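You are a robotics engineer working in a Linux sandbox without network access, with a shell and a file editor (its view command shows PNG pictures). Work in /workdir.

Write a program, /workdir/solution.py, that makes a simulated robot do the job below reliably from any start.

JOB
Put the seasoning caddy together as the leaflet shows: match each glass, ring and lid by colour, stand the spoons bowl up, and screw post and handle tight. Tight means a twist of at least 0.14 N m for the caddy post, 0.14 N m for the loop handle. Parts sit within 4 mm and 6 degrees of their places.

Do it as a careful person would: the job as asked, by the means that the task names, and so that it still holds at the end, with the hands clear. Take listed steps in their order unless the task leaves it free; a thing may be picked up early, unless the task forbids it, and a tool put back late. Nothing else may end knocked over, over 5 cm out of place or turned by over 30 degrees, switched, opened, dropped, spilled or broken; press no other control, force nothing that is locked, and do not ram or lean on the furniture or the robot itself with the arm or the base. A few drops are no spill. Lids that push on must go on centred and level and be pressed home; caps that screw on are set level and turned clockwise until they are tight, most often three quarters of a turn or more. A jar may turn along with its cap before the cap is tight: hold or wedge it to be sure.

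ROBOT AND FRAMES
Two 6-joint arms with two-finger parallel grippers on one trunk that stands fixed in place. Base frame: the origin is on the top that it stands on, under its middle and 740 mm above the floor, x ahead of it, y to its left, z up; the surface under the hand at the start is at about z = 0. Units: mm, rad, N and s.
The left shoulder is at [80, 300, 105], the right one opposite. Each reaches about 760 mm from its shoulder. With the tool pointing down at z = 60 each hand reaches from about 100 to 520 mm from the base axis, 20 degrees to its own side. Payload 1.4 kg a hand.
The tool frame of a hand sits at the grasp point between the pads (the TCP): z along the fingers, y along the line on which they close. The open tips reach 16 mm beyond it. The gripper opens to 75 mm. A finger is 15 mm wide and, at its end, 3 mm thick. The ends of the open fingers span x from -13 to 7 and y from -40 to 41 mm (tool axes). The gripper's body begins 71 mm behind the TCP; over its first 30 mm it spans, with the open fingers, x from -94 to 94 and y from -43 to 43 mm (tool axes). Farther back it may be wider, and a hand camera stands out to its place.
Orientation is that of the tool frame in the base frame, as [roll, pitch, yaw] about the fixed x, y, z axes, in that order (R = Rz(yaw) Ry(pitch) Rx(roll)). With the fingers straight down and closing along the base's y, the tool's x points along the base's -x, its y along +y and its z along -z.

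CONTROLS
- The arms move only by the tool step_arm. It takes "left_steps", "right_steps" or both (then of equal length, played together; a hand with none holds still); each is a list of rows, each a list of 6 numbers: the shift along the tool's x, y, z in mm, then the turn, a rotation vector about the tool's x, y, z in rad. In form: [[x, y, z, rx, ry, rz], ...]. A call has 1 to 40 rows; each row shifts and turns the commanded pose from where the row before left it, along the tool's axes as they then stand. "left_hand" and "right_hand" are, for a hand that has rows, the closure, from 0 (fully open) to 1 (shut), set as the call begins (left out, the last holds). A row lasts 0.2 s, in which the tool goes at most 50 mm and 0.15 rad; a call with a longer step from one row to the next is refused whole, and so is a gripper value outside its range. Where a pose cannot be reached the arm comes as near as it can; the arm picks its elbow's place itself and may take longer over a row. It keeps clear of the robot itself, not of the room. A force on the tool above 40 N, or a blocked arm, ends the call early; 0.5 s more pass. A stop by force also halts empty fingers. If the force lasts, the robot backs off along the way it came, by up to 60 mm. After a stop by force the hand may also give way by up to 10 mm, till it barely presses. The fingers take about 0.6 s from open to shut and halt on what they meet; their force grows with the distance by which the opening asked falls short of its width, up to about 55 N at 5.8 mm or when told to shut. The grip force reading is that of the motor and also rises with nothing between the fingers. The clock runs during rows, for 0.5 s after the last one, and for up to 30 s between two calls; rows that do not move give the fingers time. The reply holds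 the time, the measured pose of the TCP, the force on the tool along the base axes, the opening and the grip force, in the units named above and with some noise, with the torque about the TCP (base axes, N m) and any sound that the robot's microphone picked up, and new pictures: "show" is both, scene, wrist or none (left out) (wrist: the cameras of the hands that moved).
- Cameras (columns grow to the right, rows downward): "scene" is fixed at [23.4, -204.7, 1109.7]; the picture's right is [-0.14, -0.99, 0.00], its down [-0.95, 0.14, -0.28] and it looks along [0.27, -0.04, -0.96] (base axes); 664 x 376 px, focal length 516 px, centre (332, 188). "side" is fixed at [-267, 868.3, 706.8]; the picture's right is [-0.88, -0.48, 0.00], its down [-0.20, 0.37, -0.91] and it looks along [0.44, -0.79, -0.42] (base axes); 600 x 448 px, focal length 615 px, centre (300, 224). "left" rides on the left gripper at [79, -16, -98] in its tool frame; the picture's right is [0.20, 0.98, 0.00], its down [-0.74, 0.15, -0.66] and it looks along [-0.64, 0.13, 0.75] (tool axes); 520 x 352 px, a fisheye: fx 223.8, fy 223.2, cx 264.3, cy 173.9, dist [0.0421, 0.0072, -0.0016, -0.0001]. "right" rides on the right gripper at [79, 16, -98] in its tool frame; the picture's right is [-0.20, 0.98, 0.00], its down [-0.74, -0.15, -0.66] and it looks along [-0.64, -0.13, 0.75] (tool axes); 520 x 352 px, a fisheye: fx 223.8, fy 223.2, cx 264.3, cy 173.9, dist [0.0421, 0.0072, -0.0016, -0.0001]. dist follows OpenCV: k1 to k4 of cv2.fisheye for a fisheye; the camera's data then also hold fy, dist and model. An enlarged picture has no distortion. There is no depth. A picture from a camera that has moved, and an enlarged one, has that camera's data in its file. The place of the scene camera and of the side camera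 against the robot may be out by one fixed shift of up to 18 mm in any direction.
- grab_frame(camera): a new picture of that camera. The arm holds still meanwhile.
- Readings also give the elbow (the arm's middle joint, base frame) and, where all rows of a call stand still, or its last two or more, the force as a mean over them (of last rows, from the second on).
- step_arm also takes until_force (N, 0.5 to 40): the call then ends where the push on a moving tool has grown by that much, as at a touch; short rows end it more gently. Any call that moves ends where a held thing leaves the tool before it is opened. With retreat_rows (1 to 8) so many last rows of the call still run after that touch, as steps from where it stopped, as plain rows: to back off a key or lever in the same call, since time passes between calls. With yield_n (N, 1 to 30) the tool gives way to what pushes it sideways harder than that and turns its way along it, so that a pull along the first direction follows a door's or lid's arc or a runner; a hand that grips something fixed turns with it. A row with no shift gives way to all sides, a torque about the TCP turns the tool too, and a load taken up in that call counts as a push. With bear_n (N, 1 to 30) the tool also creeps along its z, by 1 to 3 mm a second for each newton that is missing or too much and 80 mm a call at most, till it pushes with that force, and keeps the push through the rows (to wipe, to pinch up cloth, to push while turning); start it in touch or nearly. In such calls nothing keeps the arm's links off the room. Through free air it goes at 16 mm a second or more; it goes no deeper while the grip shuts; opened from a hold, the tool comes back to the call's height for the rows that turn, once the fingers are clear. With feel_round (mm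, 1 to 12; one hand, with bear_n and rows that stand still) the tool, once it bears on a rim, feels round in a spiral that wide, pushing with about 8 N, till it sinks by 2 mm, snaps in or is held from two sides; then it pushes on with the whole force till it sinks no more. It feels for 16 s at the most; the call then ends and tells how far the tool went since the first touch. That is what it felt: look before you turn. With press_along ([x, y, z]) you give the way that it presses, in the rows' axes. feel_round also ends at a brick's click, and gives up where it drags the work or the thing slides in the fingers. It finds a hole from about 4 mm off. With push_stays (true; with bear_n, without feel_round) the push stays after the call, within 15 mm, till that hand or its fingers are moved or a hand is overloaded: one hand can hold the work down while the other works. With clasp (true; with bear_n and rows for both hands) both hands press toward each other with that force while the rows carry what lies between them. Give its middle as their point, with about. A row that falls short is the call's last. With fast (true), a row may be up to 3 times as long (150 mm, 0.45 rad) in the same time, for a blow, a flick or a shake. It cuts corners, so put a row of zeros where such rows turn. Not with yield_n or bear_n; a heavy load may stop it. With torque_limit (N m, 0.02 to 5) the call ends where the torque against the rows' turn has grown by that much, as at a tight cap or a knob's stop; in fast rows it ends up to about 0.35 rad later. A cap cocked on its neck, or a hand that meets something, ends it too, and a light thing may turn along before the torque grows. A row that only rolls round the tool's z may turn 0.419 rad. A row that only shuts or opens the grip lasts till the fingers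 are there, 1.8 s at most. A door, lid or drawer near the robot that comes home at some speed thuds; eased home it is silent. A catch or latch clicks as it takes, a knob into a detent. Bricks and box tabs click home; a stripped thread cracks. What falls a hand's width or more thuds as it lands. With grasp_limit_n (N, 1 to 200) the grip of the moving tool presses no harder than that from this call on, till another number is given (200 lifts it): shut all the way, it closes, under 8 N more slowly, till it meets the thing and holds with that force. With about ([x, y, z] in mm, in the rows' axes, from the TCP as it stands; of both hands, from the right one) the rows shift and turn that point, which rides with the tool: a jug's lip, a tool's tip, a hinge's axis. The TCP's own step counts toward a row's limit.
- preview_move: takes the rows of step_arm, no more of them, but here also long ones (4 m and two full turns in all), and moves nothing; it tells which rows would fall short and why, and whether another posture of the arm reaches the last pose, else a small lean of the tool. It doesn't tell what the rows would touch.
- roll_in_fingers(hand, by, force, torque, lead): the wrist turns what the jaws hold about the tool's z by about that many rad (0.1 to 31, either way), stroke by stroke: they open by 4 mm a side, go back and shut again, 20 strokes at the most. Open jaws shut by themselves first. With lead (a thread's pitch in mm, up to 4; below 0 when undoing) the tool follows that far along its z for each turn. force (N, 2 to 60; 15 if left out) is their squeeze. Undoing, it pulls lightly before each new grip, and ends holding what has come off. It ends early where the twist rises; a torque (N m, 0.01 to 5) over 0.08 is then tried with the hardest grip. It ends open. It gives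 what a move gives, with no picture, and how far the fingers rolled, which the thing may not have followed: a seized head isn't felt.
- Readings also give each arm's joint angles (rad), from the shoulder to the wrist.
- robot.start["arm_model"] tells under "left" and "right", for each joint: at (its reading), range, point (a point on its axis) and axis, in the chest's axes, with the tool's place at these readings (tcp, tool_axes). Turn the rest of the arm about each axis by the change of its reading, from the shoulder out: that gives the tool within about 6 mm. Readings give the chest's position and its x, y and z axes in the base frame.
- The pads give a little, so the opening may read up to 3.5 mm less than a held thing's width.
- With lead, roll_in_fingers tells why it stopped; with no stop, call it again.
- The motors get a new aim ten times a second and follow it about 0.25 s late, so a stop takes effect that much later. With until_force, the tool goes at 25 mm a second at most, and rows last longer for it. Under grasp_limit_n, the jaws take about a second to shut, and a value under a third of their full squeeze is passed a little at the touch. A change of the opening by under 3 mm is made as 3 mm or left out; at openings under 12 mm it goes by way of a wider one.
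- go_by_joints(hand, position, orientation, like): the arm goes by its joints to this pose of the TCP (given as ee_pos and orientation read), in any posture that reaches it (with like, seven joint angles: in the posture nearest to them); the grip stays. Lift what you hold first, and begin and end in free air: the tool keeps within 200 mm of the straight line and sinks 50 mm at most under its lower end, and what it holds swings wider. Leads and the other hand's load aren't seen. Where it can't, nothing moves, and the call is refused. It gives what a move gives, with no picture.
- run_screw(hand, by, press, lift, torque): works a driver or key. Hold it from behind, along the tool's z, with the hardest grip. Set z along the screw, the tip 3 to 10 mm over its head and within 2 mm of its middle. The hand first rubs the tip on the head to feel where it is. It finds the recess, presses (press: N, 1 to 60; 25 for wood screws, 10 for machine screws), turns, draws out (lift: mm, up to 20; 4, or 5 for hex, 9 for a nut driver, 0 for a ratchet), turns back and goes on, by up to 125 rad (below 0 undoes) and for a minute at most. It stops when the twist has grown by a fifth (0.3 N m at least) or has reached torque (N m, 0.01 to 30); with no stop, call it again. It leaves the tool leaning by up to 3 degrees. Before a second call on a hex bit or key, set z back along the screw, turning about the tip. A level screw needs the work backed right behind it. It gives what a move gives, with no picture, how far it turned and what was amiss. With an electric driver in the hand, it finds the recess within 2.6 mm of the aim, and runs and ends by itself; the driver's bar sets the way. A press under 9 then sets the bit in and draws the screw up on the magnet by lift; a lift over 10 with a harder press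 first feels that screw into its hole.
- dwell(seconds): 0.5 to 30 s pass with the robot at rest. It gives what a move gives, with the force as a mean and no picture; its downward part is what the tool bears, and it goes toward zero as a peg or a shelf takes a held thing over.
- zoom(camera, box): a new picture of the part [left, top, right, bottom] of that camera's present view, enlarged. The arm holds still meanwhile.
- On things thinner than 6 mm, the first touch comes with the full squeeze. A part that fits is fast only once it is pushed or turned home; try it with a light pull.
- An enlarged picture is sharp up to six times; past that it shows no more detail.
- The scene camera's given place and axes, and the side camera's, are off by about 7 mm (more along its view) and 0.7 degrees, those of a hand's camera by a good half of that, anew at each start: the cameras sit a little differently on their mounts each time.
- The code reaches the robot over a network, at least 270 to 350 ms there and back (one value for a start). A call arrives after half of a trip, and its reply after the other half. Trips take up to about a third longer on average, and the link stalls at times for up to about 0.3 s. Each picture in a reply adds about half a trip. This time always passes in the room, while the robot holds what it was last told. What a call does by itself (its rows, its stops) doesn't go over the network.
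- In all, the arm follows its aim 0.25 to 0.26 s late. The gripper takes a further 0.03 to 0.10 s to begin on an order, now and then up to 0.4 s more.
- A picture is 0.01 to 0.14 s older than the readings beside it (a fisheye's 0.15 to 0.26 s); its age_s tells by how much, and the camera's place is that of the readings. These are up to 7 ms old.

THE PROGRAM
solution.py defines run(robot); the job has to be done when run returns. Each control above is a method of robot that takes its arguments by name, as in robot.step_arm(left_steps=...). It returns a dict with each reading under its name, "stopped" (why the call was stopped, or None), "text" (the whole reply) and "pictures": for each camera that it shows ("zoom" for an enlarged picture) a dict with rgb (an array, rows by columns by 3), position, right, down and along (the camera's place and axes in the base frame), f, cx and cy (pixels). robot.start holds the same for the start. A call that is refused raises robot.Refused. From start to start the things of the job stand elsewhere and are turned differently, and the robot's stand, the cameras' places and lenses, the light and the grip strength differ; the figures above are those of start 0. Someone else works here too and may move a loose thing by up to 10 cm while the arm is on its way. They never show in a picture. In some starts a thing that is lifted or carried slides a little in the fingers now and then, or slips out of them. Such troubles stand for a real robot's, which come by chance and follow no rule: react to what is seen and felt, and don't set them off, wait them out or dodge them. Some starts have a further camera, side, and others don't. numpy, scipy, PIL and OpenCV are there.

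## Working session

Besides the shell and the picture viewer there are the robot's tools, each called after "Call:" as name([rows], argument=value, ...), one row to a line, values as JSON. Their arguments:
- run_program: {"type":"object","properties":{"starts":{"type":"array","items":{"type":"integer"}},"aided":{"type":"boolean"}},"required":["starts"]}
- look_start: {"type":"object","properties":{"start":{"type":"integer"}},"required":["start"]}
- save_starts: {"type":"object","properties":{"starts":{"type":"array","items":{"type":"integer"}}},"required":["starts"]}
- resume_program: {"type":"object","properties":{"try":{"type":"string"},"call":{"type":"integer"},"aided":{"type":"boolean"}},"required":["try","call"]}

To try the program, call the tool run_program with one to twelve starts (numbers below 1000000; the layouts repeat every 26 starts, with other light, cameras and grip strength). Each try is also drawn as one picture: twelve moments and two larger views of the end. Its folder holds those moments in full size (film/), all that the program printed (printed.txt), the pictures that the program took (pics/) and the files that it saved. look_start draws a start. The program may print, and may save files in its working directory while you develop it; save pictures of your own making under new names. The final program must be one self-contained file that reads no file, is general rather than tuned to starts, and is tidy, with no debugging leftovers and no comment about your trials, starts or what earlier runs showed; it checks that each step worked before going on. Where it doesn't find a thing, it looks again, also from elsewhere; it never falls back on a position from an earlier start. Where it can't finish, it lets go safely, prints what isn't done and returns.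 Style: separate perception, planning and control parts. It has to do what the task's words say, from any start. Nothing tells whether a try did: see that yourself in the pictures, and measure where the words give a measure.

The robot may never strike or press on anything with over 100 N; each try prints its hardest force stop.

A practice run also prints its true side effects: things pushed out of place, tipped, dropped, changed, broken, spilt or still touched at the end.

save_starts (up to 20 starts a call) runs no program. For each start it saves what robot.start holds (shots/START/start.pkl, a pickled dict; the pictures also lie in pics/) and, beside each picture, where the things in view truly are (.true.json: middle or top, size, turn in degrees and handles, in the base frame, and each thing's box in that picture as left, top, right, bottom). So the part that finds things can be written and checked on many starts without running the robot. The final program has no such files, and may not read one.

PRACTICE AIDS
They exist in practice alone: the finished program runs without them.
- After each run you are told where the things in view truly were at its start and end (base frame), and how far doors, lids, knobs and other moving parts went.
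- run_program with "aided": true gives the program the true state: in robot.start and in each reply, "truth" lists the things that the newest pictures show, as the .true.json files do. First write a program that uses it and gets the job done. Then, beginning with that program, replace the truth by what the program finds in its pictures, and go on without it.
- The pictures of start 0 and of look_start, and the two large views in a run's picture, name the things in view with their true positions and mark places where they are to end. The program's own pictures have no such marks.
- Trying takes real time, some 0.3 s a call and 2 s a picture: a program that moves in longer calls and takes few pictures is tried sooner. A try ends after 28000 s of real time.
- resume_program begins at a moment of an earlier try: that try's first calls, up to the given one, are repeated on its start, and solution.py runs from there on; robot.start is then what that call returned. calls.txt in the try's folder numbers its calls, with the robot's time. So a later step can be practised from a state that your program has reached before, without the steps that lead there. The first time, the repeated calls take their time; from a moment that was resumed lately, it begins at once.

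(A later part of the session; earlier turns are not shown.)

```bash
cd /workdir && cat src/30_vision.py
```

```text
# ======================================================================================
# Perception: pictures, and models fitted to their edges
# ======================================================================================

def soft(value, width):
    """Smooth step from 0 to 1 where the value passes zero."""
    return 0.5 + 0.5 * np.tanh(value / (2 * width))


def sample(image, pixels):
    pixels = np.asarray(pixels, np.float32) - 0.5
    return cv2.remap(image, pixels, None, cv2.INTER_LINEAR, borderMode=cv2.BORDER_REPLICATE)


def colour_tones(rgb):
    """Redness, blueness and brightness, each as a logarithm."""
    red, green, blue = cv2.split(np.log(rgb + np.float32(8)))
    return np.dstack([red - green, blue - green, green])


def table_tone(rgb, otherwise=(-0.28, 0.0, 4.85)):
    """Colour tone of the blue-green table, which serves as the picture's white balance."""
    tones = colour_tones(rgb[::3, ::3].astype(np.float32)).reshape(-1, 3)
    table = tones[(tones[:, 0] < -0.12) & (tones[:, 0] > -0.6) & (np.abs(tones[:, 1]) < 0.17)]
    return np.median(table, axis=0) if len(table) > 0.06 * len(tones) else np.array(otherwise)


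def material_maps(rgb, table):
    """For each material, how well each pixel's colour fits it."""
    red, blue, bright = cv2.split((colour_tones(rgb) - table).astype(np.float32))
    maps = np.zeros((len(MATERIALS),) + red.shape, np.float32)
    grey = soft(red - 0.12, 0.03) * soft(0.44 - red, 0.04) * soft(0.16 - np.abs(blue), 0.04)
    maps[TABLE] = soft(0.13 - np.abs(red), 0.03) * soft(0.15 - np.abs(blue), 0.04)
    maps[WOOD] = (soft(red - 0.33, 0.04) * soft(1.05 - red, 0.06) * soft(-blue - 0.1, 0.03)
                  * soft(blue + 0.58, 0.05))
    maps[RED] = soft(red - 0.7, 0.1) * soft(blue + 0.2, 0.05)
    maps[GREEN] = soft(0.05 - red, 0.05) * soft(-blue - 0.22, 0.05)
    maps[YELLOW] = soft(red - 0.2, 0.05) * soft(-blue - 0.55, 0.07) * soft(0.8 - red, 0.06)
    maps[WHITE] = maps[STEEL] = maps[SUGAR] = grey * soft(bright - 0.12, 0.07)
    maps[CHILLI] = soft(red - 0.55, 0.05) * soft(-blue - 0.31, 0.03) * soft(-bright - 0.15, 0.07)
    maps[VINEGAR] = soft(0.33 - red, 0.04) * soft(red + 0.15, 0.06) * soft(-blue - 0.2, 0.04)
    maps[FISH_SAUCE] = (soft(red - 0.34, 0.02) * soft(1.0 - red, 0.06) * soft(blue + 0.31, 0.03)
                        * soft(-bright, 0.07))
    maps[HOLE] = soft(-bright - 0.75, 0.1)
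    maps[HAND] = grey * soft(-bright, 0.07)
    return maps


class Lens:
    """Pinhole or fisheye projection from camera axes to pixels."""

    def __init__(self, focal, centre, size, distortion=None):
        self.focal, self.centre = np.array(focal, float), np.array(centre, float)
        self.size, self.distortion = np.array(size), distortion

    @classmethod
    def of(cls, picture):
        return cls((picture["f"], picture.get("fy", picture["f"])), (picture["cx"], picture["cy"]),
                   picture["rgb"].shape[1::-1], picture.get("dist"))

    def project(self, points):
        if self.distortion is None:
            return points[..., :2] / np.maximum(points[..., 2:], 1e-3) * self.focal + self.centre
        across = norm(points[..., :2]) + 1e-9
        angle = np.arctan2(across, points[..., 2])
        bent = angle * np.polyval([*self.distortion[::-1], 1], angle**2)
        return points[..., :2] * (bent / across)[..., None] * self.focal + self.centre

    def shows(self, pixels, border=3):
        return ((pixels > border) & (pixels < self.size - border)).all(axis=-1)


class View:
    """A picture, prepared for finding edges between materials. table is the table's colour tone,
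    up the vertical in camera axes, and settled holds whatever has been brought up to date with it."""

    def __init__(self, rgb, lens, table, up):
        self.rgb, self.lens, self.table, self.up, self.settled = rgb, lens, table, up, set()
        self.smooth = cv2.GaussianBlur(rgb.astype(np.float32), (0, 0), 0.8)
        self.stack = np.vstack(material_maps(self.smooth, table))

    def reduced(self, factor):
        if factor == 1:
            return self
        rgb = cv2.resize(self.rgb, None, fx=1 / factor, fy=1 / factor, interpolation=cv2.INTER_AREA)
        lens = Lens(self.lens.focal / factor, self.lens.centre / factor, rgb.shape[1::-1],
                    self.lens.distortion)
        return View(rgb, lens, self.table, self.up)

    @property
    def maps(self):
        return self.stack.reshape(len(MATERIALS), *self.rgb.shape[:2])

    def _cover(self, mask, points):
        """Clears a mask within the outline of points in camera axes."""
        if len(points) > 2 and points[:, 2].min() > 20:
            cv2.fillConvexPoly(mask, cv2.convexHull(self.lens.project(points).astype(np.int32)), 0)

    def without(self, scene, clutter=0.0):
        """A copy for seeking, blind to the clutter and to these (shape, pose in camera axes) pairs.
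        It takes for possible metal all that is not table and, on those things, all unexpected grey."""
        free, coloured = np.ones((2, *self.rgb.shape[:2]), np.float32) - clutter
        for shape, pose in scene:
            self._cover(free, apply(pose, shape.extent + 3 * unit(shape.extent - shape.centre)))
            for solid in shape.solids:
                self._cover(coloured, apply(pose, solid.grey_points()))
        maps = self.maps * free
        grey = (self.maps[WHITE] + self.maps[HAND]) * cv2.erode(coloured, np.ones((9, 9)))
        maps[MIRROR] = maps[STEEL] = np.maximum(free - maps[TABLE], grey * (1 - free))
        view = copy.copy(self)
        view.stack = np.vstack(maps)
        return view

    def likeness(self, materials, pixels):
        """How much the pixels (one row for each material given) look like that material."""
        pixels = np.clip(pixels, 1, self.lens.size - 1)
        pixels[..., 1] += materials[:, None] * self.lens.size[1]
        return sample(self.stack, pixels)

    def evidence(self, edges, pixels, reach):
        """Colour contrast across the edges at the pixels (a row for each edge), and the
        agreement, from 0 to 1, of the colours on its two sides with the model."""
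        normal = edges.normals[:, None].astype(np.float32)
        pixels = pixels.astype(np.float32)
        contrast = norm(sample(self.smooth, pixels + reach * normal)
                        - sample(self.smooth, pixels - reach * normal))
        before, after = pixels - 2.5 * normal, pixels + 2.5 * normal
        inner = self.likeness(edges.inner, before) * (1 - self.likeness(edges.inner, after))
        outer = self.likeness(edges.outer, after) * (1 - self.likeness(edges.outer, before))
        vague = ((edges.inner >= STEEL) | (edges.inner == edges.outer))[:, None]
        trust = np.where(vague | (edges.outer != TABLE)[:, None], 0.7, 0.25)
        agreement = np.maximum(np.maximum(inner, trust * outer), np.where(vague, 0.3, 0.03))
        return contrast, agreement * self.lens.shows(pixels)


def paste_tile(mosaic, lens, picture):
    """Draws an enlarged picture into a mosaic of the same camera, at the mosaic's brightness."""
    own = Lens.of(picture)
    scale = lens.focal / own.focal
    matrix = np.c_[np.diag(scale), lens.centre - 0.5 - scale * (own.centre - 0.5)]
    size = tuple(int(side) for side in lens.size)
    tile = cv2.warpAffine(picture["rgb"], matrix, size, borderMode=cv2.BORDER_REPLICATE)
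    inside = cv2.warpAffine(np.ones(own.size[::-1], np.float32), matrix, size) > 0.99
    gain = np.median(mosaic[inside]) / max(np.median(tile[inside]), 1)
    mosaic[inside] = np.clip(tile[inside] * gain, 0, 255)


@dataclass
class Edges:
    """Points on a part's visible edges, with the materials on their two sides."""
    points: np.ndarray
    pixels: np.ndarray
    normals: np.ndarray
    inner: np.ndarray
    outer: np.ndarray


def cast_rays(scene, rays):
    """Nearest hit of camera rays on (shape, pose in camera axes) pairs."""
    depth, material = np.full(len(rays), np.inf), np.full(len(rays), TABLE)
    for shape, pose in scene:
        own_depth, own_material = shape.cast(-pose[:3, 3] @ pose[:3, :3], rays @ pose[:3, :3])
        material = np.where(own_depth < depth, own_material, material)
        depth = np.minimum(depth, own_depth)
    return depth, material


def visible_edges(view, shape, pose, scene, spacing=4.0):
    """The edges that a part at this pose (camera axes) shows among the other things. Seen from
    above, the underside of bare metal mirrors the table and shows none."""
    lens = view.lens
    pixel_size = norm(apply(pose, shape.centre)) / lens.focal[0]
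    points, tangents = shape.outline(inverse(pose)[:3, 3], spacing * pixel_size)
    rays = apply(pose, points)
    inside = lens.shows(lens.project(rays)) & (rays[:, 2] > 0)
    points, rays, tangents = points[inside], rays[inside], tangents[inside] @ pose[:3, :3].T
    aside = unit(np.cross(tangents, rays)) * norm(rays)[:, None] / lens.focal[0]
    level = 1 - 0.7 / norm(rays)
    (depth_a, material_a), (depth_b, material_b) = (
        cast_rays([(shape, pose)], rays + sign * aside) for sign in (1, -1))
    flip = depth_a < depth_b
    aside[flip] *= -1
    inner, outer = np.where(flip, material_a, material_b), np.where(flip, material_b, material_a)
    far = np.maximum(depth_a, depth_b)
    keep = np.flatnonzero((far > level) & (inner != outer))
    behind, background = cast_rays(scene, rays[keep] + 2 * aside[keep])
    outer[keep] = np.where(behind < far[keep], background, outer[keep])
    covered = np.minimum(behind, cast_rays(scene, rays[keep] - 2 * aside[keep])[0])
    mirroring = (np.isin(inner, (STEEL, MIRROR)) & (outer == TABLE)
                 & (unit(aside) @ view.up < -0.4) & (unit(rays) @ view.up < -0.35))
    keep = keep[(covered > level[keep] - 3 / norm(rays[keep])) & ~mirroring[keep]]
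    pixels = lens.project(rays[keep])
    normals = unit(lens.project(rays[keep] + 0.01 * tangents[keep]) - pixels) @ [[0, -1], [1, 0]]
    normals *= np.sign(((lens.project(rays[keep] + aside[keep]) - pixels) * normals).sum(1))[:, None]
    return Edges(points[keep], pixels, normals, inner[keep], outer[keep])


def edge_motion(lens, edges, pose):
    """How far each edge moves along its normal for a small step of the part."""
    moved = lens.project(apply(pose @ twist(np.eye(6) * 1e-4), edges.points))
    return ((moved - edges.pixels) * edges.normals).sum(axis=-1).T / 1e-4


@dataclass
class Fit:
    """What one picture says of a part's pose in camera axes.

    quality is the share of the model's edges that were found. information and pull describe
    the measurement alone, as a Gaussian over steps from the fitted pose."""
    pose: np.ndarray
    quality: float = 0.0
    information: np.ndarray = None
    pull: np.ndarray = None


def rough_fit(view, shape, pose, covariance, scene):
    """Tries many poses drawn from the expected spread and closes in on the best one."""
    random = np.random.default_rng(0)
    root = np.linalg.cholesky(covariance)
    best = np.zeros((1, 6))
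    for count, spread in ((5000, 1.5), (2000, 0.35), (1000, 0.12)):
        centre = pose @ twist(root @ best[0])
        edges = visible_edges(view, shape, centre, scene, spacing=3.0)
        if len(edges.points) < 8:
            return centre
        few = random.permutation(len(edges.points))[:110]
        edges = Edges(*(column[few] for column in vars(edges).values()))
        draws = best[random.integers(len(best), size=count)] + spread * random.normal(size=(count, 6))
        draws[:len(best)] = best
        pixels = view.lens.project(apply(pose @ twist(draws @ root.T), edges.points))
        contrast, agreement = view.evidence(edges, pixels.swapaxes(0, 1), 1.5)
        score = (agreement * contrast / (contrast + 25)).mean(axis=0)
        best = draws[np.argsort(0.01 * score.max() * (draws**2).sum(axis=1) - score)[:12]]
    return pose @ twist(root @ best[0])


def match_edges(view, edges, tolerance):
    """Offset along its normal to the picture edge that suits each model edge, and its weight."""
    offsets = np.arange(-2.5 * tolerance - 1, 2.5 * tolerance + 1.01, 0.5)
    pixels = edges.pixels[:, None] + edges.normals[:, None] * offsets[:, None]
    contrast, agreement = view.evidence(edges, pixels, 0.5)
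    before, here, after = contrast[:, :-2], contrast[:, 1:-1], contrast[:, 2:]
    peak = (here >= before) & (here > after)
    exact = offsets[1:-1] + 0.25 * peak * (before - after) / np.minimum(
        before - 2 * here + after, -1e-6)
    weight = peak * agreement[:, 1:-1] * here / (here + 12) * np.exp(-0.5 * (exact / tolerance)**2)
    rows, best = np.arange(len(weight)), weight.argmax(axis=1)
    return exact[rows, best], weight[rows, best]


def fit_shape(view, shape, expected, covariance, scene):
    """Fits a part's model to the picture, near its expected pose (camera axes).

    A seventh unknown swells the outline evenly, so that blur does not pass for nearness."""
    edges = visible_edges(view, shape, expected, scene)
    if len(edges.points) < 12:
        return Fit(expected)
    motion = edge_motion(view.lens, edges, expected)
    spread = math.sqrt(np.einsum("ij,jk,ik->i", motion, covariance, motion).max())
    pose, tolerance = expected, max(2.0, 1.5 * spread)
    if spread > 3:
        size = shape.radius * view.lens.focal[0] / norm(apply(expected, shape.centre))
        factor = int(np.clip(min(size / 45, spread / 4), 1, 4))
        pose = rough_fit(view.reduced(factor), shape, expected, covariance, scene)
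        tolerance = 2.0 + 1.5 * factor
    prior = np.zeros((7, 7))
    prior[:6, :6], prior[6, 6] = np.linalg.inv(covariance), 1 / 0.35**2
    for tolerance in np.geomspace(tolerance, 1.3, 3 + int(tolerance / 2.5)):
        edges = visible_edges(view, shape, pose, scene)
        if len(edges.points) < 12:
            return Fit(expected)
        offsets, weights = match_edges(view, edges, tolerance)
        motion = np.c_[edge_motion(view.lens, edges, pose), np.ones(len(offsets))]
        noise = (0.25 * tolerance)**2 * max(1.0, weights.sum() / 25)
        strayed, step = np.r_[step_between(expected, pose), 0], np.zeros(7)
        for _ in range(6):
            misfit = offsets - motion @ step
            weighted = motion.T * weights / (1 + (misfit / (0.4 * tolerance))**2) / noise
            step = np.linalg.solve(weighted @ motion + prior, weighted @ offsets - prior @ strayed)
        pose = pose @ twist(step[:6])
    needed = np.where((edges.inner >= STEEL) | (edges.inner == edges.outer), 0.06, 0.1)
    quality = np.mean((weights > needed) & (np.abs(misfit) < 1.0))
    joint = weighted @ motion
    information = joint[:6, :6] - np.outer(joint[6, :6], joint[6, :6]) / (joint[6, 6] + prior[6, 6])
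    return Fit(pose, quality, information, weighted[:6] @ (offsets - motion @ step))


def colour_agreement(view, shape, pose, scene):
    """How well the colours in the picture suit a part at this pose (camera axes), 0 to 1."""
    rays = apply(pose, shape.points)
    pixels = view.lens.project(rays)
    depth, materials = cast_rays([(shape, pose)], rays)
    seen = view.lens.shows(pixels) & (depth < cast_rays(scene, rays)[0]) & (materials != HOLE)
    return view.likeness(materials[seen], pixels[seen, None]).mean() if seen.any() else 0.0


def background_agreement(view, shape, pose, scene):
    """The share of a part's outline beside which the expected background shows, 0 to 1."""
    edges = visible_edges(view, shape, pose, scene)
    plain = (edges.outer < WHITE) & ~np.isin(edges.outer, shape.materials)
    beside = edges.pixels + 8 * view.lens.focal[0] / norm(pose[:3, 3]) * edges.normals
    return view.likeness(edges.outer[plain], beside[plain, None]).mean() if plain.sum() > 12 else 0.0


def ground_heights(supports, places):
    """Height of the topmost support, a (shape, pose) pair, or else of the table at each place."""
    sky = 1e5
    depth = cast_rays([(shape, shift(z=-sky) @ pose) for shape, pose in supports],
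                      places * [1, 1, 0] - [0, 0, sky])[0]
    return np.where(np.isfinite(depth), (1 - depth) * sky, 0.0)


def grid(x_range, y_range, stride):
    return np.mgrid[slice(*x_range, stride), slice(*y_range, stride), 0:1].reshape(3, -1).T


def colour_scores(view, camera, shape, rests, places):
    """How much better a part's colours suit it than its surroundings, for each rest pose (rows)
    moved to each place (columns)."""
    known = np.flatnonzero(shape.materials != HOLE)
    known = known[np.unique(np.round(shape.points[known] / 6), axis=0, return_index=True)[1]]
    known = known[np.resize(np.random.default_rng(0).permutation(len(known)), 48)]
    to_camera, scores = inverse(camera), []
    offsets = np.array_split((places @ to_camera[:3, :3].T).astype(np.float32), len(places) // 20000 + 1)

    def likeness(points):
        points = apply(to_camera, points).astype(np.float32)[:, None]
        return np.concatenate([view.likeness(shape.materials[known], view.lens.project(points + part))
                               .mean(axis=0) for part in offsets])

    for rest in rests:
        core, centre = apply(rest, shape.points[known]), apply(rest, shape.centre)
        outward = unit((core - centre) * [1, 1, 0])
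        extent = ((apply(rest, shape.points) - centre) @ outward.T).max(axis=0)
        halo = core + outward * (extent + 14 - ((core - centre) * outward).sum(axis=1))[:, None]
        scores.append(likeness(core) - 0.8 * likeness(halo))
    return np.array(scores)


def colour_candidates(view, camera, shape, rests, area, supports):
    """Poses at which the colours suit a part that rests in one of these ways on the table or on
    the supports, the likeliest first. The area is given by its ranges in x and y."""
    places = grid(*area, float(np.clip(shape.radius / 8, 4, 16)))
    places[:, 2] = ground_heights(supports, places)
    places = places[view.lens.shows(view.lens.project(apply(inverse(camera), places)))]
    score = colour_scores(view, camera, shape, rests, places).max(axis=0) if len(places) else np.zeros(1)
    given = []
    while score.max() > 0.04:
        nearby = places[score.argmax()] + grid((-12, 13), (-12, 13), 2.0)
        fine = colour_scores(view, camera, shape, rests, nearby)
        rest, index = np.unravel_index(fine.argmax(), fine.shape)
        score[norm(places - places[score.argmax()]) < max(25.0, 0.5 * shape.radius)] = 0
        if all(norm(nearby[index] - other) > 12 for other in given):
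            given.append(nearby[index])
            yield shift(*nearby[index]) @ rests[rest]
```

```bash
cd /workdir && cat src/40_world.py
```

```text
# ======================================================================================
# Perception: the joint estimate of things, arms and cameras
# ======================================================================================

def spread(across, up=None, slant=0.0, yaw=None):
    """Covariance of a pose from its scatter sideways, along z, in slant and about z."""
    up, yaw = across if up is None else up, slant if yaw is None else yaw
    return np.diag(np.square([across, across, up, slant, slant, yaw]) + 1e-10)


def resting(thing, pose, across, up, slant, yaw):
    """Covariance of a pose on the table from its scatter in the table's own directions."""
    carry = adjoint(inverse(pose) @ shift(*apply(pose, thing.shape.centre)))
    return carry @ spread(across, up, slant, yaw * bool(thing.yaw_range or is_lying(pose))) @ carry.T


def read_pose(reply, hand):
    pose = shift(*reply[f"{hand}_ee_pos"])
    pose[:3, :3] = Rotation.from_euler("xyz", reply[f"{hand}_orientation"]).as_matrix()
    return pose


def picture_pose(picture):
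    pose = shift(*picture["position"])
    axes = np.array([picture["right"], picture["down"], picture["along"]], float).T
    pose[:3, :3] = Rotation.from_matrix(axes).as_matrix()
    return pose


class Body:
    """Anything with an uncertain pose relative to a parent (None: the base frame)."""

    def __init__(self, name, shape=None, parent=None, local=np.eye(4)):
        self.name, self.shape, self.parent, self.local = name, shape, parent, local
        self.slot = None

    @property
    def pose(self):
        return self.local if self.parent is None else self.parent.pose @ self.local

    def sensitivity(self, size):
        """How the pose, in its own axes, depends on the errors of the whole estimate."""
        matrix = np.zeros((6, size))
        if self.parent is not None:
            matrix = adjoint(inverse(self.local)) @ self.parent.sensitivity(size)
        if self.slot is not None:
            matrix[:, self.slot] += np.eye(6)
        return matrix

    def correct(self, error):
        self.local = self.local @ twist(error)


class Tool:
    """A hand's true pose: its reading, corrected for joint offsets and for sag under weight."""

    OFFSET_SPREAD = np.array([1.5, 1.8, 2.0, 1.8, 1.5, 1.5]) * DEG
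    SAG_SPREAD = np.array([0.01, 0.2, 0.35, 0.7, 0.6, 0.6]) * DEG

    def __init__(self, hand, reading):
        self.kinematics, self.reading = KINEMATICS[hand], reading
        self.errors, self.payload, self.slot = np.zeros(12), 0.0, None
        self.joints_at_last_look = self.kinematics.joints(reading)

    def _deviation(self, joints):
        return self.errors[:6] + self.errors[6:] * self.kinematics.weight_torques(joints, self.payload)

    @property
    def pose(self):
        joints = self.kinematics.joints(self.reading)
        return self.kinematics.tool(joints + self._deviation(joints))

    def reading_for(self, pose):
        """What the arm reads when the tool truly is at this pose."""
        joints = self.kinematics.joints(pose)
        return self.kinematics.tool(joints - self._deviation(joints - self._deviation(joints)))

    def sensitivity(self, size):
        joints = self.kinematics.joints(self.reading)
        points, directions, tool = self.kinematics.axes(joints + self._deviation(joints))
        jacobian = np.c_[np.cross(directions, tool[:3, 3] - points) @ tool[:3, :3],
                         directions @ tool[:3, :3]].T
        matrix = np.zeros((6, size))
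        matrix[:, self.slot] = np.c_[
            jacobian, jacobian * self.kinematics.weight_torques(joints, self.payload)]
        return matrix

    def correct(self, error):
        self.errors = self.errors + error


class Estimate:
    """Extended Kalman filter over the errors of all tools, cameras and things."""

    def __init__(self):
        self.members, self.covariance = [], np.zeros((0, 0))

    def add(self, member, covariance):
        size = len(self.covariance)
        member.slot = slice(size, size + len(covariance))
        self.covariance = np.pad(self.covariance, (0, len(covariance)))
        self.covariance[member.slot, member.slot] = covariance
        self.members.append(member)
        return member

    def loosen(self, member, covariance):
        self.covariance[member.slot, member.slot] += covariance

    def put(self, body, parent, local, covariance):
        """Forgets what was known of a body's pose and starts anew."""
        body.parent, body.local = parent, local
        self.covariance[body.slot, :] = self.covariance[:, body.slot] = 0
        self.loosen(body, covariance)

    def hand_over(self, body, parent):
        """Lets a body ride on another parent from now on, where it is."""
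        local, matrix = self.relative(body, parent)
        change = np.eye(len(self.covariance))
        change[body.slot] = matrix
        self.covariance = change @ self.covariance @ change.T
        body.parent, body.local = parent, local

    def relative(self, body, other):
        """A body's pose in the axes of another, and how it depends on the errors."""
        size = len(self.covariance)
        if other is None:
            return body.pose, body.sensitivity(size)
        pose = inverse(other.pose) @ body.pose
        return pose, body.sensitivity(size) - adjoint(inverse(pose)) @ other.sensitivity(size)

    def expect(self, body, other):
        """A body's pose as a camera should see it, and its covariance, which allows for the
        flaws of the models."""
        pose, matrix = self.relative(body, other)
        sight, distance = np.r_[inverse(pose)[:3, 3], 0, 0, 0], norm(pose[:3, 3])
        flaws = 0.003**2 * np.outer(sight, sight) + spread(0.0007 * distance,
                                                           slant=0.001 * DEG * distance)
        return pose, matrix @ self.covariance @ matrix.T + flaws

    def _weigh(self, body, other, fit, covariance):
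        """Best step from the expected pose, its covariance, and how likely the fit was."""
        offset = step_between(self.relative(body, other)[0], fit.pose)
        pull = fit.pull + fit.information @ offset
        after = np.linalg.inv(np.linalg.inv(covariance) + fit.information)
        volume = np.linalg.slogdet(np.eye(6) + covariance @ fit.information)[1]
        return after @ pull, after, 0.5 * (pull @ after @ pull - volume)

    def likelihood(self, body, other, fit, extra):
        """Log-likelihood of a fit if the relative pose were less certain by extra."""
        return self._weigh(body, other, fit, self.expect(body, other)[1] + extra)[2]

    def take_in(self, body, other, fit):
        expected, covariance = self.expect(body, other)
        step, after, _ = self._weigh(body, other, fit, covariance)
        gain = self.covariance @ self.relative(body, other)[1].T @ np.linalg.inv(covariance)
        errors = gain @ step
        for member in self.members:
            member.correct(errors[member.slot])
        self.covariance = self.covariance - gain @ (covariance - after) @ gain.T
        self.covariance = (self.covariance + self.covariance.T) / 2


ON_TABLE = spread(1.0, 0.0, 0.0, 1.5 * DEG)
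IN_HOLE = spread(0.3, 0.3, 0.6 * DEG, 2 * DEG)


class Thing(Body):
    """A thing of the job. yaw_range spans the turns about z in which it is sought (0: it is
    round), quality is the least share of its edges that counts as seeing it, and lying is its
    slant when it has fallen over.

    found tells that it has a place, sure that nothing speaks against that place, dropped that it
    may have fallen, and play how it can shift on its parent when it is disturbed. ruled_out are
    places where a close look did not show it."""

    def __init__(self, name, shape, yaw_range=0.0, mass=0.0, quality=0.45, lying=None):
        super().__init__(name, shape)
        self.yaw_range, self.mass, self.quality, self.lying = yaw_range, mass, quality, lying
        self.found, self.sure, self.dropped, self.play, self.ruled_out = False, False, False, ON_TABLE, []

    @property
    def held(self):
        return isinstance(self.parent, Tool)

    @property
    def middle(self):
        return apply(self.pose, self.shape.centre)

    def chain(self):
        """This thing and all things that it rests on."""
        return [self] + (self.parent.chain() if isinstance(self.parent, Thing) else [])

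    def lying_pose(self):
        """Its pose when it lies on the table, with its middle over the origin."""
        pose = turn("x", self.lying) @ shift(*-self.shape.centre)
        return shift(z=-apply(pose, self.shape.points)[:, 2].min()) @ pose

    def both_ways(self, pose):
        """A pose and, if the thing lies in it, the same with its ends swapped."""
        middle = shift(*apply(pose, self.shape.centre))
        return [pose, middle @ turn("z", math.pi) @ inverse(middle) @ pose][:1 + is_lying(pose)]

    def rest_poses(self):
        """The ways in which it may be found on the table, each in all its turns."""
        yaws = np.arange(-self.yaw_range / 2, self.yaw_range / 2 + 1e-3, 10 * DEG)
        yield turn("z", yaw_of(self.pose) + yaws)
        if self.lying and self.dropped:
            yield turn("z", np.arange(36) * 10 * DEG) @ self.lying_pose()

    def landing(self, pose, supports):
        """A pose brought to the height of what is beneath, and the covariance that is left
        where this is uneven."""
        points = apply(pose, self.shape.points)
        heights = ground_heights(supports, points)
        lowest = points[:, 2].min() if is_lying(pose) else pose[2, 3]
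        pose = shift(z=heights.mean() - lowest) @ pose if supports else pose
        uneven = min(heights.std(), 12.0) + 0.7 * is_lying(pose)
        return pose, resting(self, pose, 0.3 * uneven, uneven, 1.2 * uneven / self.shape.radius, 0.0)


class World:
    """Looks with the cameras and keeps the estimate of where everything is."""

    WORK_AREA, STRAY = ((30, 640), (-760, 580)), 220
    DISTURBANCES = ((0.0, 0.0), (1.5, -4.0), (6.0, -8.0))

    def __init__(self, robot):
        self.robot, self.estimate = robot, Estimate()
        self.tools, self.cameras, self.mounts, self.lenses, self.tones = {}, {}, {}, {}, {}
        self.openings = {hand: robot.start[f"{hand}_opening"] for hand in HANDS}
        for name in (*HANDS, "scene"):
            picture = robot.start["pictures"][name]
            self.lenses[name], self.tones[name] = Lens.of(picture), table_tone(picture["rgb"])
            if name == "scene":
                camera = Body(name, None, None, picture_pose(picture))
                self.cameras[name] = self.estimate.add(camera, spread(14, 18, 0.7 * DEG))
                continue
            tool = self.tools[name] = self.estimate.add(
                Tool(name, read_pose(robot.start, name)),
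                np.diag(np.r_[Tool.OFFSET_SPREAD, Tool.SAG_SPREAD]**2))
            self.mounts[name] = inverse(tool.reading) @ picture_pose(picture)
            self.cameras[name] = self.estimate.add(Body(name, None, tool, self.mounts[name]),
                                                   spread(3.5, slant=0.35 * DEG))
        self.things, self.clutter = [], 0.0
        self.enlargement = int(np.clip(round(
            self.cameras["scene"].pose[2, 3] / self.lenses["scene"].focal[0] / 1.1), 2, 4))
        self.foot = self._new("foot", FOOT)
        self.frame = self._new("ring frame", FRAME, 2 * math.pi, 0.1)
        self.rack = self._new("spoon rack", RACK, math.pi)
        self.stand = self._new("stand", STAND, math.pi)
        self.leaflet = self._new("leaflet", LEAFLET, 120 * DEG, quality=0.3)
        self.lids = {name: self._new(f"{name} lid", lid_shape(colour), 0, 0.02, 0.42)
                     for name, colour in COLOURS.items()}
        self.glasses = {name: self._new(f"{name} glass", glass_shape(colour), 0, 0.2, 0.35, 88 * DEG)
                        for name, colour in COLOURS.items()}
        self.post = self._new("post", POST, 0, 0.1, 0.4, 90 * DEG)
        self.handle = self._new("loop handle", HANDLE, math.pi, 0.06, 0.4, 97 * DEG)
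        self.spoons = [self._new(f"spoon {k + 1}", SPOON, math.pi, 0.01, 0.35, 90 * DEG)
                       for k in range(4)]
        self.small_parts = [self.post, self.handle, *self.spoons]

    def _new(self, *details, **more):
        self.things.append(self.estimate.add(Thing(*details, **more), spread(0)))
        return self.things[-1]

    def put(self, thing, parent, local, covariance, play):
        self.estimate.put(thing, parent, local, covariance)
        thing.play, thing.found, thing.sure = play, True, True

    # ---- pictures ---------------------------------------------------------------------

    def _view(self, name, picture):
        if name in HANDS:
            tool = self.tools[name]
            tool.reading = picture_pose(picture) @ inverse(self.mounts[name])
            joints = tool.kinematics.joints(tool.reading)
            travel = np.minimum(np.abs(joints - tool.joints_at_last_look), 1.0)
            tool.joints_at_last_look = joints
            drift = (0.025 * DEG)**2 + (0.15 * DEG)**2 * travel
            self.estimate.loosen(tool, np.diag(np.r_[drift, np.zeros(6)]))
        return View(picture["rgb"], Lens.of(picture), table_tone(picture["rgb"], self.tones[name]),
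                    self.cameras[name].pose[2, :3])

    def wide_view(self, hand):
        return self._view(hand, self.robot.grab_frame(camera=hand)["pictures"][hand])

    def close_view(self, hand, bodies):
        """An enlarged picture that takes in the bodies wherever they may well be."""
        lens, pixels = self.lenses[hand], []
        for body in bodies:
            pose, covariance = self.estimate.expect(body, self.cameras[hand])
            slack = 10 + 2.5 * math.sqrt(np.trace(covariance[:3, :3]))
            points = apply(pose, body.shape.points)
            pixels += [lens.project(points + slack * np.array(way)) for way in
                       ((1, 0, 0), (-1, 0, 0), (0, 1, 0), (0, -1, 0))]
        pixels = np.clip(np.vstack(pixels), 0, lens.size)
        middle = (pixels.min(axis=0) + pixels.max(axis=0)) / 2
        half = np.clip(np.ptp(pixels, axis=0).max() / 2, 85, 150)
        middle = np.clip(middle, half, lens.size - half)
        area = [int(value) for value in (*(middle - half), *(middle + half))]
        return self._view(hand, self.robot.zoom(camera=hand, box=area)["pictures"]["zoom"])

    def scene_view(self):
        """The scene camera's picture, made sharper over the work area by enlarged tiles."""
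        picture = self.robot.grab_frame(camera="scene")["pictures"]["scene"]
        lens, camera, factor = Lens.of(picture), self.cameras["scene"].pose, self.enlargement
        mosaic = cv2.resize(picture["rgb"], None, fx=factor, fy=factor, interpolation=cv2.INTER_CUBIC)
        sharp = Lens(lens.focal * factor, lens.centre * factor, lens.size * factor)
        pixels = lens.project(apply(inverse(camera), grid(*self.WORK_AREA, 30.0)))
        pixels, tile = pixels[lens.shows(pixels)], lens.size // factor
        origin = pixels.min(axis=0).astype(int) if len(pixels) else 0
        for cell in np.unique((pixels - origin) // tile, axis=0):
            corner = np.minimum(origin + cell * tile, lens.size - tile)
            zoom = self.robot.zoom(camera="scene", box=[int(v) for v in (*corner, *(corner + tile))])
            paste_tile(mosaic, sharp, zoom["pictures"]["zoom"])
        return View(mosaic, sharp, table_tone(picture["rgb"]), camera[2, :3])

    def _scene(self, name, things):
        """The things and what the camera sees of the robot, as (shape, pose in camera axes) pairs."""
        to_camera = inverse(self.cameras[name].pose)
        others = [(thing.shape, to_camera @ thing.pose) for thing in things if thing.found]
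        if name in HANDS:
            tool = inverse(self.cameras[name].local)
            return others + [(fingers_shape(self.openings[name]), tool), (PALM, tool)]
        return others + [(link, to_camera) for hand in HANDS for link in arm_shapes(hand, self.tools[hand].pose)]

    # ---- measuring --------------------------------------------------------------------

    def calibrate_camera(self, hand):
        """Finds how the hand's camera sits on its mount from the outline of the fingers."""
        camera = self.cameras[hand]
        fingers = Body("fingers", fingers_shape(self.openings[hand]), self.tools[hand])
        view = self.close_view(hand, [fingers])
        pose, covariance = self.estimate.expect(fingers, camera)
        fit = fit_shape(view, fingers.shape, pose, covariance, [(PALM, pose)])
        if fit.quality > 0.3:
            self.estimate.take_in(fingers, camera, fit)
        return fit.quality > 0.3

    def _disturbance(self, name, view, thing):
        """What may have shifted since it was last seen, each with its play, and the covariance
        that a disturbance of that size adds to the view of a thing."""
        matrix = self.estimate.relative(thing, self.cameras[name])[1]
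        loose = [(member, member.play) for member in thing.chain()]
        if name in HANDS and thing.chain()[-1].parent is not self.tools[name]:
            loose.append((self.tools[name], np.diag([(0.06 * DEG)**2] * 6 + [0] * 6)))
        loose = [(member, play) for member, play in loose if member not in view.settled]
        return loose, sum(matrix[:, m.slot] @ play @ matrix[:, m.slot].T for m, play in loose)

    def measure(self, name, view, thing):
        """Fits a thing near where it is expected; tells whether it is there, or None if that
        place is out of sight."""
        camera = self.cameras[name]
        others = self._scene(name, [other for other in self.things if other is not thing])
        pose, covariance = self.estimate.expect(thing, camera)
        loose, extra = self._disturbance(name, view, thing)
        fit = fit_shape(view, thing.shape, pose, covariance + 0.8**2 * extra, others)
        if fit.information is None:
            return None
        if loose and fit.quality < thing.quality + 0.25:
            wider = fit_shape(view, thing.shape, pose, covariance + 5**2 * extra, others)
            fit = wider if wider.quality > fit.quality + 0.05 else fit
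        if fit.quality < thing.quality:
            return False
        size = max(self.DISTURBANCES, key=lambda case: case[1] + self.estimate.likelihood(
            thing, camera, fit, case[0]**2 * extra))[0]
        for member, play in loose:
            self.estimate.loosen(member, size**2 * play)
            view.settled.add(member)
        self.estimate.take_in(thing, camera, fit)
        thing.sure = True
        return True

    def look(self, hand, *things):
        """Takes one picture and tells for each thing whether it is where it was expected."""
        view = self.close_view(hand, things)
        return [self.measure(hand, view, thing) for thing in things]

    def _best_match(self, name, view, thing, area):
        """The best fit of a thing within an area, its rough pose and the covariance of its resting
        there; None unless edges, colours and surroundings all speak for it."""
        camera = self.cameras[name].pose
        known = [other for other in self.things if other.sure and thing not in other.chain()]
        others = self._scene(name, known)
        supports = [(other.shape, other.pose) for other in known if thing.dropped and not other.held]
        fresh = view.without(others, self.clutter if name == "scene" and thing in self.small_parts else 0.0)
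        places = (place for rests in thing.rest_poses() for place in itertools.islice(
            colour_candidates(fresh, camera, thing.shape, rests, area, supports), 4))
        best, best_score = None, 0.0
        for place in (way for place in places for way in thing.both_ways(place)):
            place, unrest = thing.landing(place, supports)
            pose, middle = inverse(camera) @ place, apply(place, thing.shape.centre)
            if name in HANDS:
                pixels = view.lens.project(apply(pose, thing.shape.points))
                unfit = norm(pose[:3, 3]) > 550 or not view.lens.shows(pixels).all()
            else:
                unfit = any(norm(middle - old) < 20 for old in thing.ruled_out)
            if unfit:
                continue
            sight = np.r_[inverse(pose)[:3, 3] * 0.008, 0, 0, 0]
            covariance = unrest + np.outer(sight, sight) + resting(
                thing, place, max(5, thing.shape.radius / 10), 1, 0.5 * DEG, 7 * DEG)
            fit = fit_shape(view, thing.shape, pose, covariance, others)
            colour = colour_agreement(fresh, thing.shape, fit.pose, others)
            around = background_agreement(view, thing.shape, fit.pose, others)
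            overlap = min(shape.distance(apply(inverse(other) @ fit.pose, thing.shape.points)).min()
                          for shape, other in others)
            score = fit.quality + min(colour, 0.5) + 0.5 * around
            if (min(fit.quality, around) > thing.quality and colour > 0.2 and score > best_score
                    and (overlap > -6 or supports)):
                best, best_score = (fit, place, unrest), score
            if best_score > 1.6 and not thing.dropped:
                break
        return best

    def search(self, name, view, thing):
        """Seeks a thing: round its last place, if it has one, and then anywhere."""
        near = thing.pose[:2, 3:] + [-self.STRAY, self.STRAY]
        match = (thing.found and self._best_match(name, view, thing, near)
                 or self._best_match(name, view, thing, self.WORK_AREA))
        if match:
            fit, place, unrest = match
            play = resting(thing, place, 1.0, 0.3, 0.5 * DEG, 1.5 * DEG) if is_lying(place) else ON_TABLE
            self.put(thing, None, place, unrest + resting(thing, place, 60, 0.15, 0.1 * DEG, 0.5), play)
            self.estimate.take_in(thing, self.cameras[name], fit)
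            self.estimate.loosen(thing, 0.5 * unrest + 4 * play * thing.dropped)
            if thing is self.frame.parent:
                self.estimate.loosen(self.frame, spread(0, yaw=12 * DEG))
        return bool(match)

    def identify(self, hand, thing):
        """Looks for a thing on its holder or, if it is loose, seeks it afresh with this hand's camera."""
        if thing.parent is not None:
            return bool(self.look(hand, *thing.chain()[::-1])[-1])
        view = self.close_view(hand, [thing])
        return (self.search(hand, view, thing) or self.measure(hand, view, thing)
                or self.search(hand, self.wide_view(hand), thing))

    def rule_out(self, thing):
        """A thing is not where it was thought to be."""
        thing.ruled_out.append(thing.middle)
        self.estimate.hand_over(thing, None)
        thing.sure, thing.dropped = False, True

    def missing(self):
        return [thing for thing in self.things if not thing.sure and not thing.held]

    def seek(self, name, view):
        """Searches a picture for all that is missing, unless it may yet be on its holder.
        The small parts come on their holders."""
        for thing in self.missing():
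            if thing.parent is None and (thing.found or thing not in self.small_parts):
                self.search(name, view, thing)
        if self.stand.found and not self.post.found:
            far = math.copysign(STAND_PLACE, self.stand.pose[0, 0])
            for thing, place in ((self.post, -far), (self.handle, far)):
                self.put(thing, self.stand, shift(place, 0, STAND_TOP) @ turn("z", math.pi / 2),
                         spread(2.5, 0.4, 0.3 * DEG, 3 * DEG if thing.yaw_range else 0), ON_TABLE)
        if self.rack.found and not self.spoons[0].found:
            for spoon, place in zip(self.spoons, RACK_HOLES):
                self.put(spoon, self.rack, shift(place, 0, RACK_FLOOR) @ turn("z", math.pi / 2),
                         spread(1.5, 0.4, 3 * DEG, 6 * DEG), IN_HOLE)

    def survey(self, name="scene"):
        """Checks all that stands on the table in a camera's view, and seeks what is missing."""
        first = not any(thing.found for thing in self.things)
        view = self.scene_view() if name == "scene" else self.wide_view(name)
        for thing in self.things:
            if thing.sure and thing.parent is None and self.measure(name, view, thing) is False:
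                thing.sure = name in HANDS
        self.seek(name, view)
        if first:
            rest = view.without(self._scene(name, self.things)).maps[MIRROR]
            self.clutter = cv2.dilate(cv2.erode(rest, np.ones((9, 9))), np.ones((19, 19)))

    # ---- gripping and letting go ------------------------------------------------------

    def gripped(self, hand, thing, grip):
        """The fingers have shut on a thing: it is now midway between them and, in a square grip,
        along their pads."""
        tool = self.tools[hand]
        local = inverse(tool.pose) @ thing.pose
        pinch = apply(local, grip.point)
        if grip.square:
            axis = unit(local[:3, 2] * [1, 0, 1])
            axes = np.c_[np.cross([0, 1, 0], axis), [0, 1, 0], axis]
            yaw = yaw_of(axes.T @ local[:3, :3])
            yaw -= wrap(yaw, math.pi / 2) * (grip.along is not None)
            local[:3, :3] = axes @ turn("z", yaw)[:3, :3]
        local[:3, 3] += pinch * [1, 0, 1] - apply(local, grip.point)
        carry, loose = adjoint(inverse(local) @ shift(*pinch * [1, 0, 1])), 1 if grip.square else 4
        known, play = (carry @ np.diag(np.square(scatter)) @ carry.T + spread(0, yaw=yaw * bool(thing.yaw_range))
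                       for scatter, yaw in (([0.8, 0.3, 0.8, 0.5 * loose * DEG, 1.5 * DEG, 0], 1.5 * DEG),
                                            ([0.8, 0.1, 1.2, 0.3 * loose * DEG, 1.5 * DEG, 0], 0.5 * DEG)))
        self.put(thing, tool, local, known, play)
        tool.payload, thing.ruled_out = thing.mass, []

    def let_go(self, hand, thing, seat):
        """The fingers have opened: the thing is expected to have settled into its seat."""
        self.estimate.hand_over(thing, seat.base)
        if seat.base is None:
            thing.play, thing.dropped = spread(1.0, slant=1.5 * DEG), True
            self.estimate.loosen(thing, thing.play)
        else:
            proud = np.clip(thing.local[2, 3] - seat.place[2], 0, THREAD_START) * seat.threaded
            self.put(thing, seat.base, shift(*seat.place) @ shift(z=proud) @ turn("z", yaw_of(thing.local)),
                     2 * seat.play, seat.play)
        self.tools[hand].payload = 0.0

    @staticmethod
    def secured(thing):
        """A thing has been seen in its seat: it may still turn there, but hardly shift."""
        thing.play = np.diag(np.diag(thing.play) * [0.1, 0.1, 0.1, 0.1, 0.1, 1.0])

    def lose(self, hand, thing, seat):
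        """A thing has slipped out of the fingers: into its seat, if it was over it, or onto the table."""
        x, y = thing.pose[:2, 3]
        over_seat = seat is not None and norm(seat.position[:2] - [x, y]) < 10
        local = (shift(*seat.place) @ turn("z", yaw_of(thing.pose) - yaw_of(seat.base.pose)) if over_seat
                 else shift(x, y) @ turn("z", yaw_of(thing.pose)))
        self.put(thing, seat.base if over_seat else None, local,
                 spread(2.0, 3.0, 3 * DEG, 10 * DEG * bool(thing.yaw_range)),
                 seat.play if over_seat else ON_TABLE)
        self.tools[hand].payload, thing.sure, thing.dropped = 0.0, False, True

    def screwed(self, thing, angle):
        """A thing on a thread has been turned clockwise by this angle."""
        thing.local = thing.local @ shift(z=-THREAD_PITCH * angle / (2 * math.pi)) @ turn("z", -angle)
        self.estimate.loosen(thing, spread(0.1, 0.3, 0.1 * DEG, 4 * DEG * bool(thing.yaw_range)))
        self.estimate.loosen(self.foot, spread(0.5, 0))
        self.estimate.loosen(self.frame, spread(0, yaw=0.5 * DEG))
```

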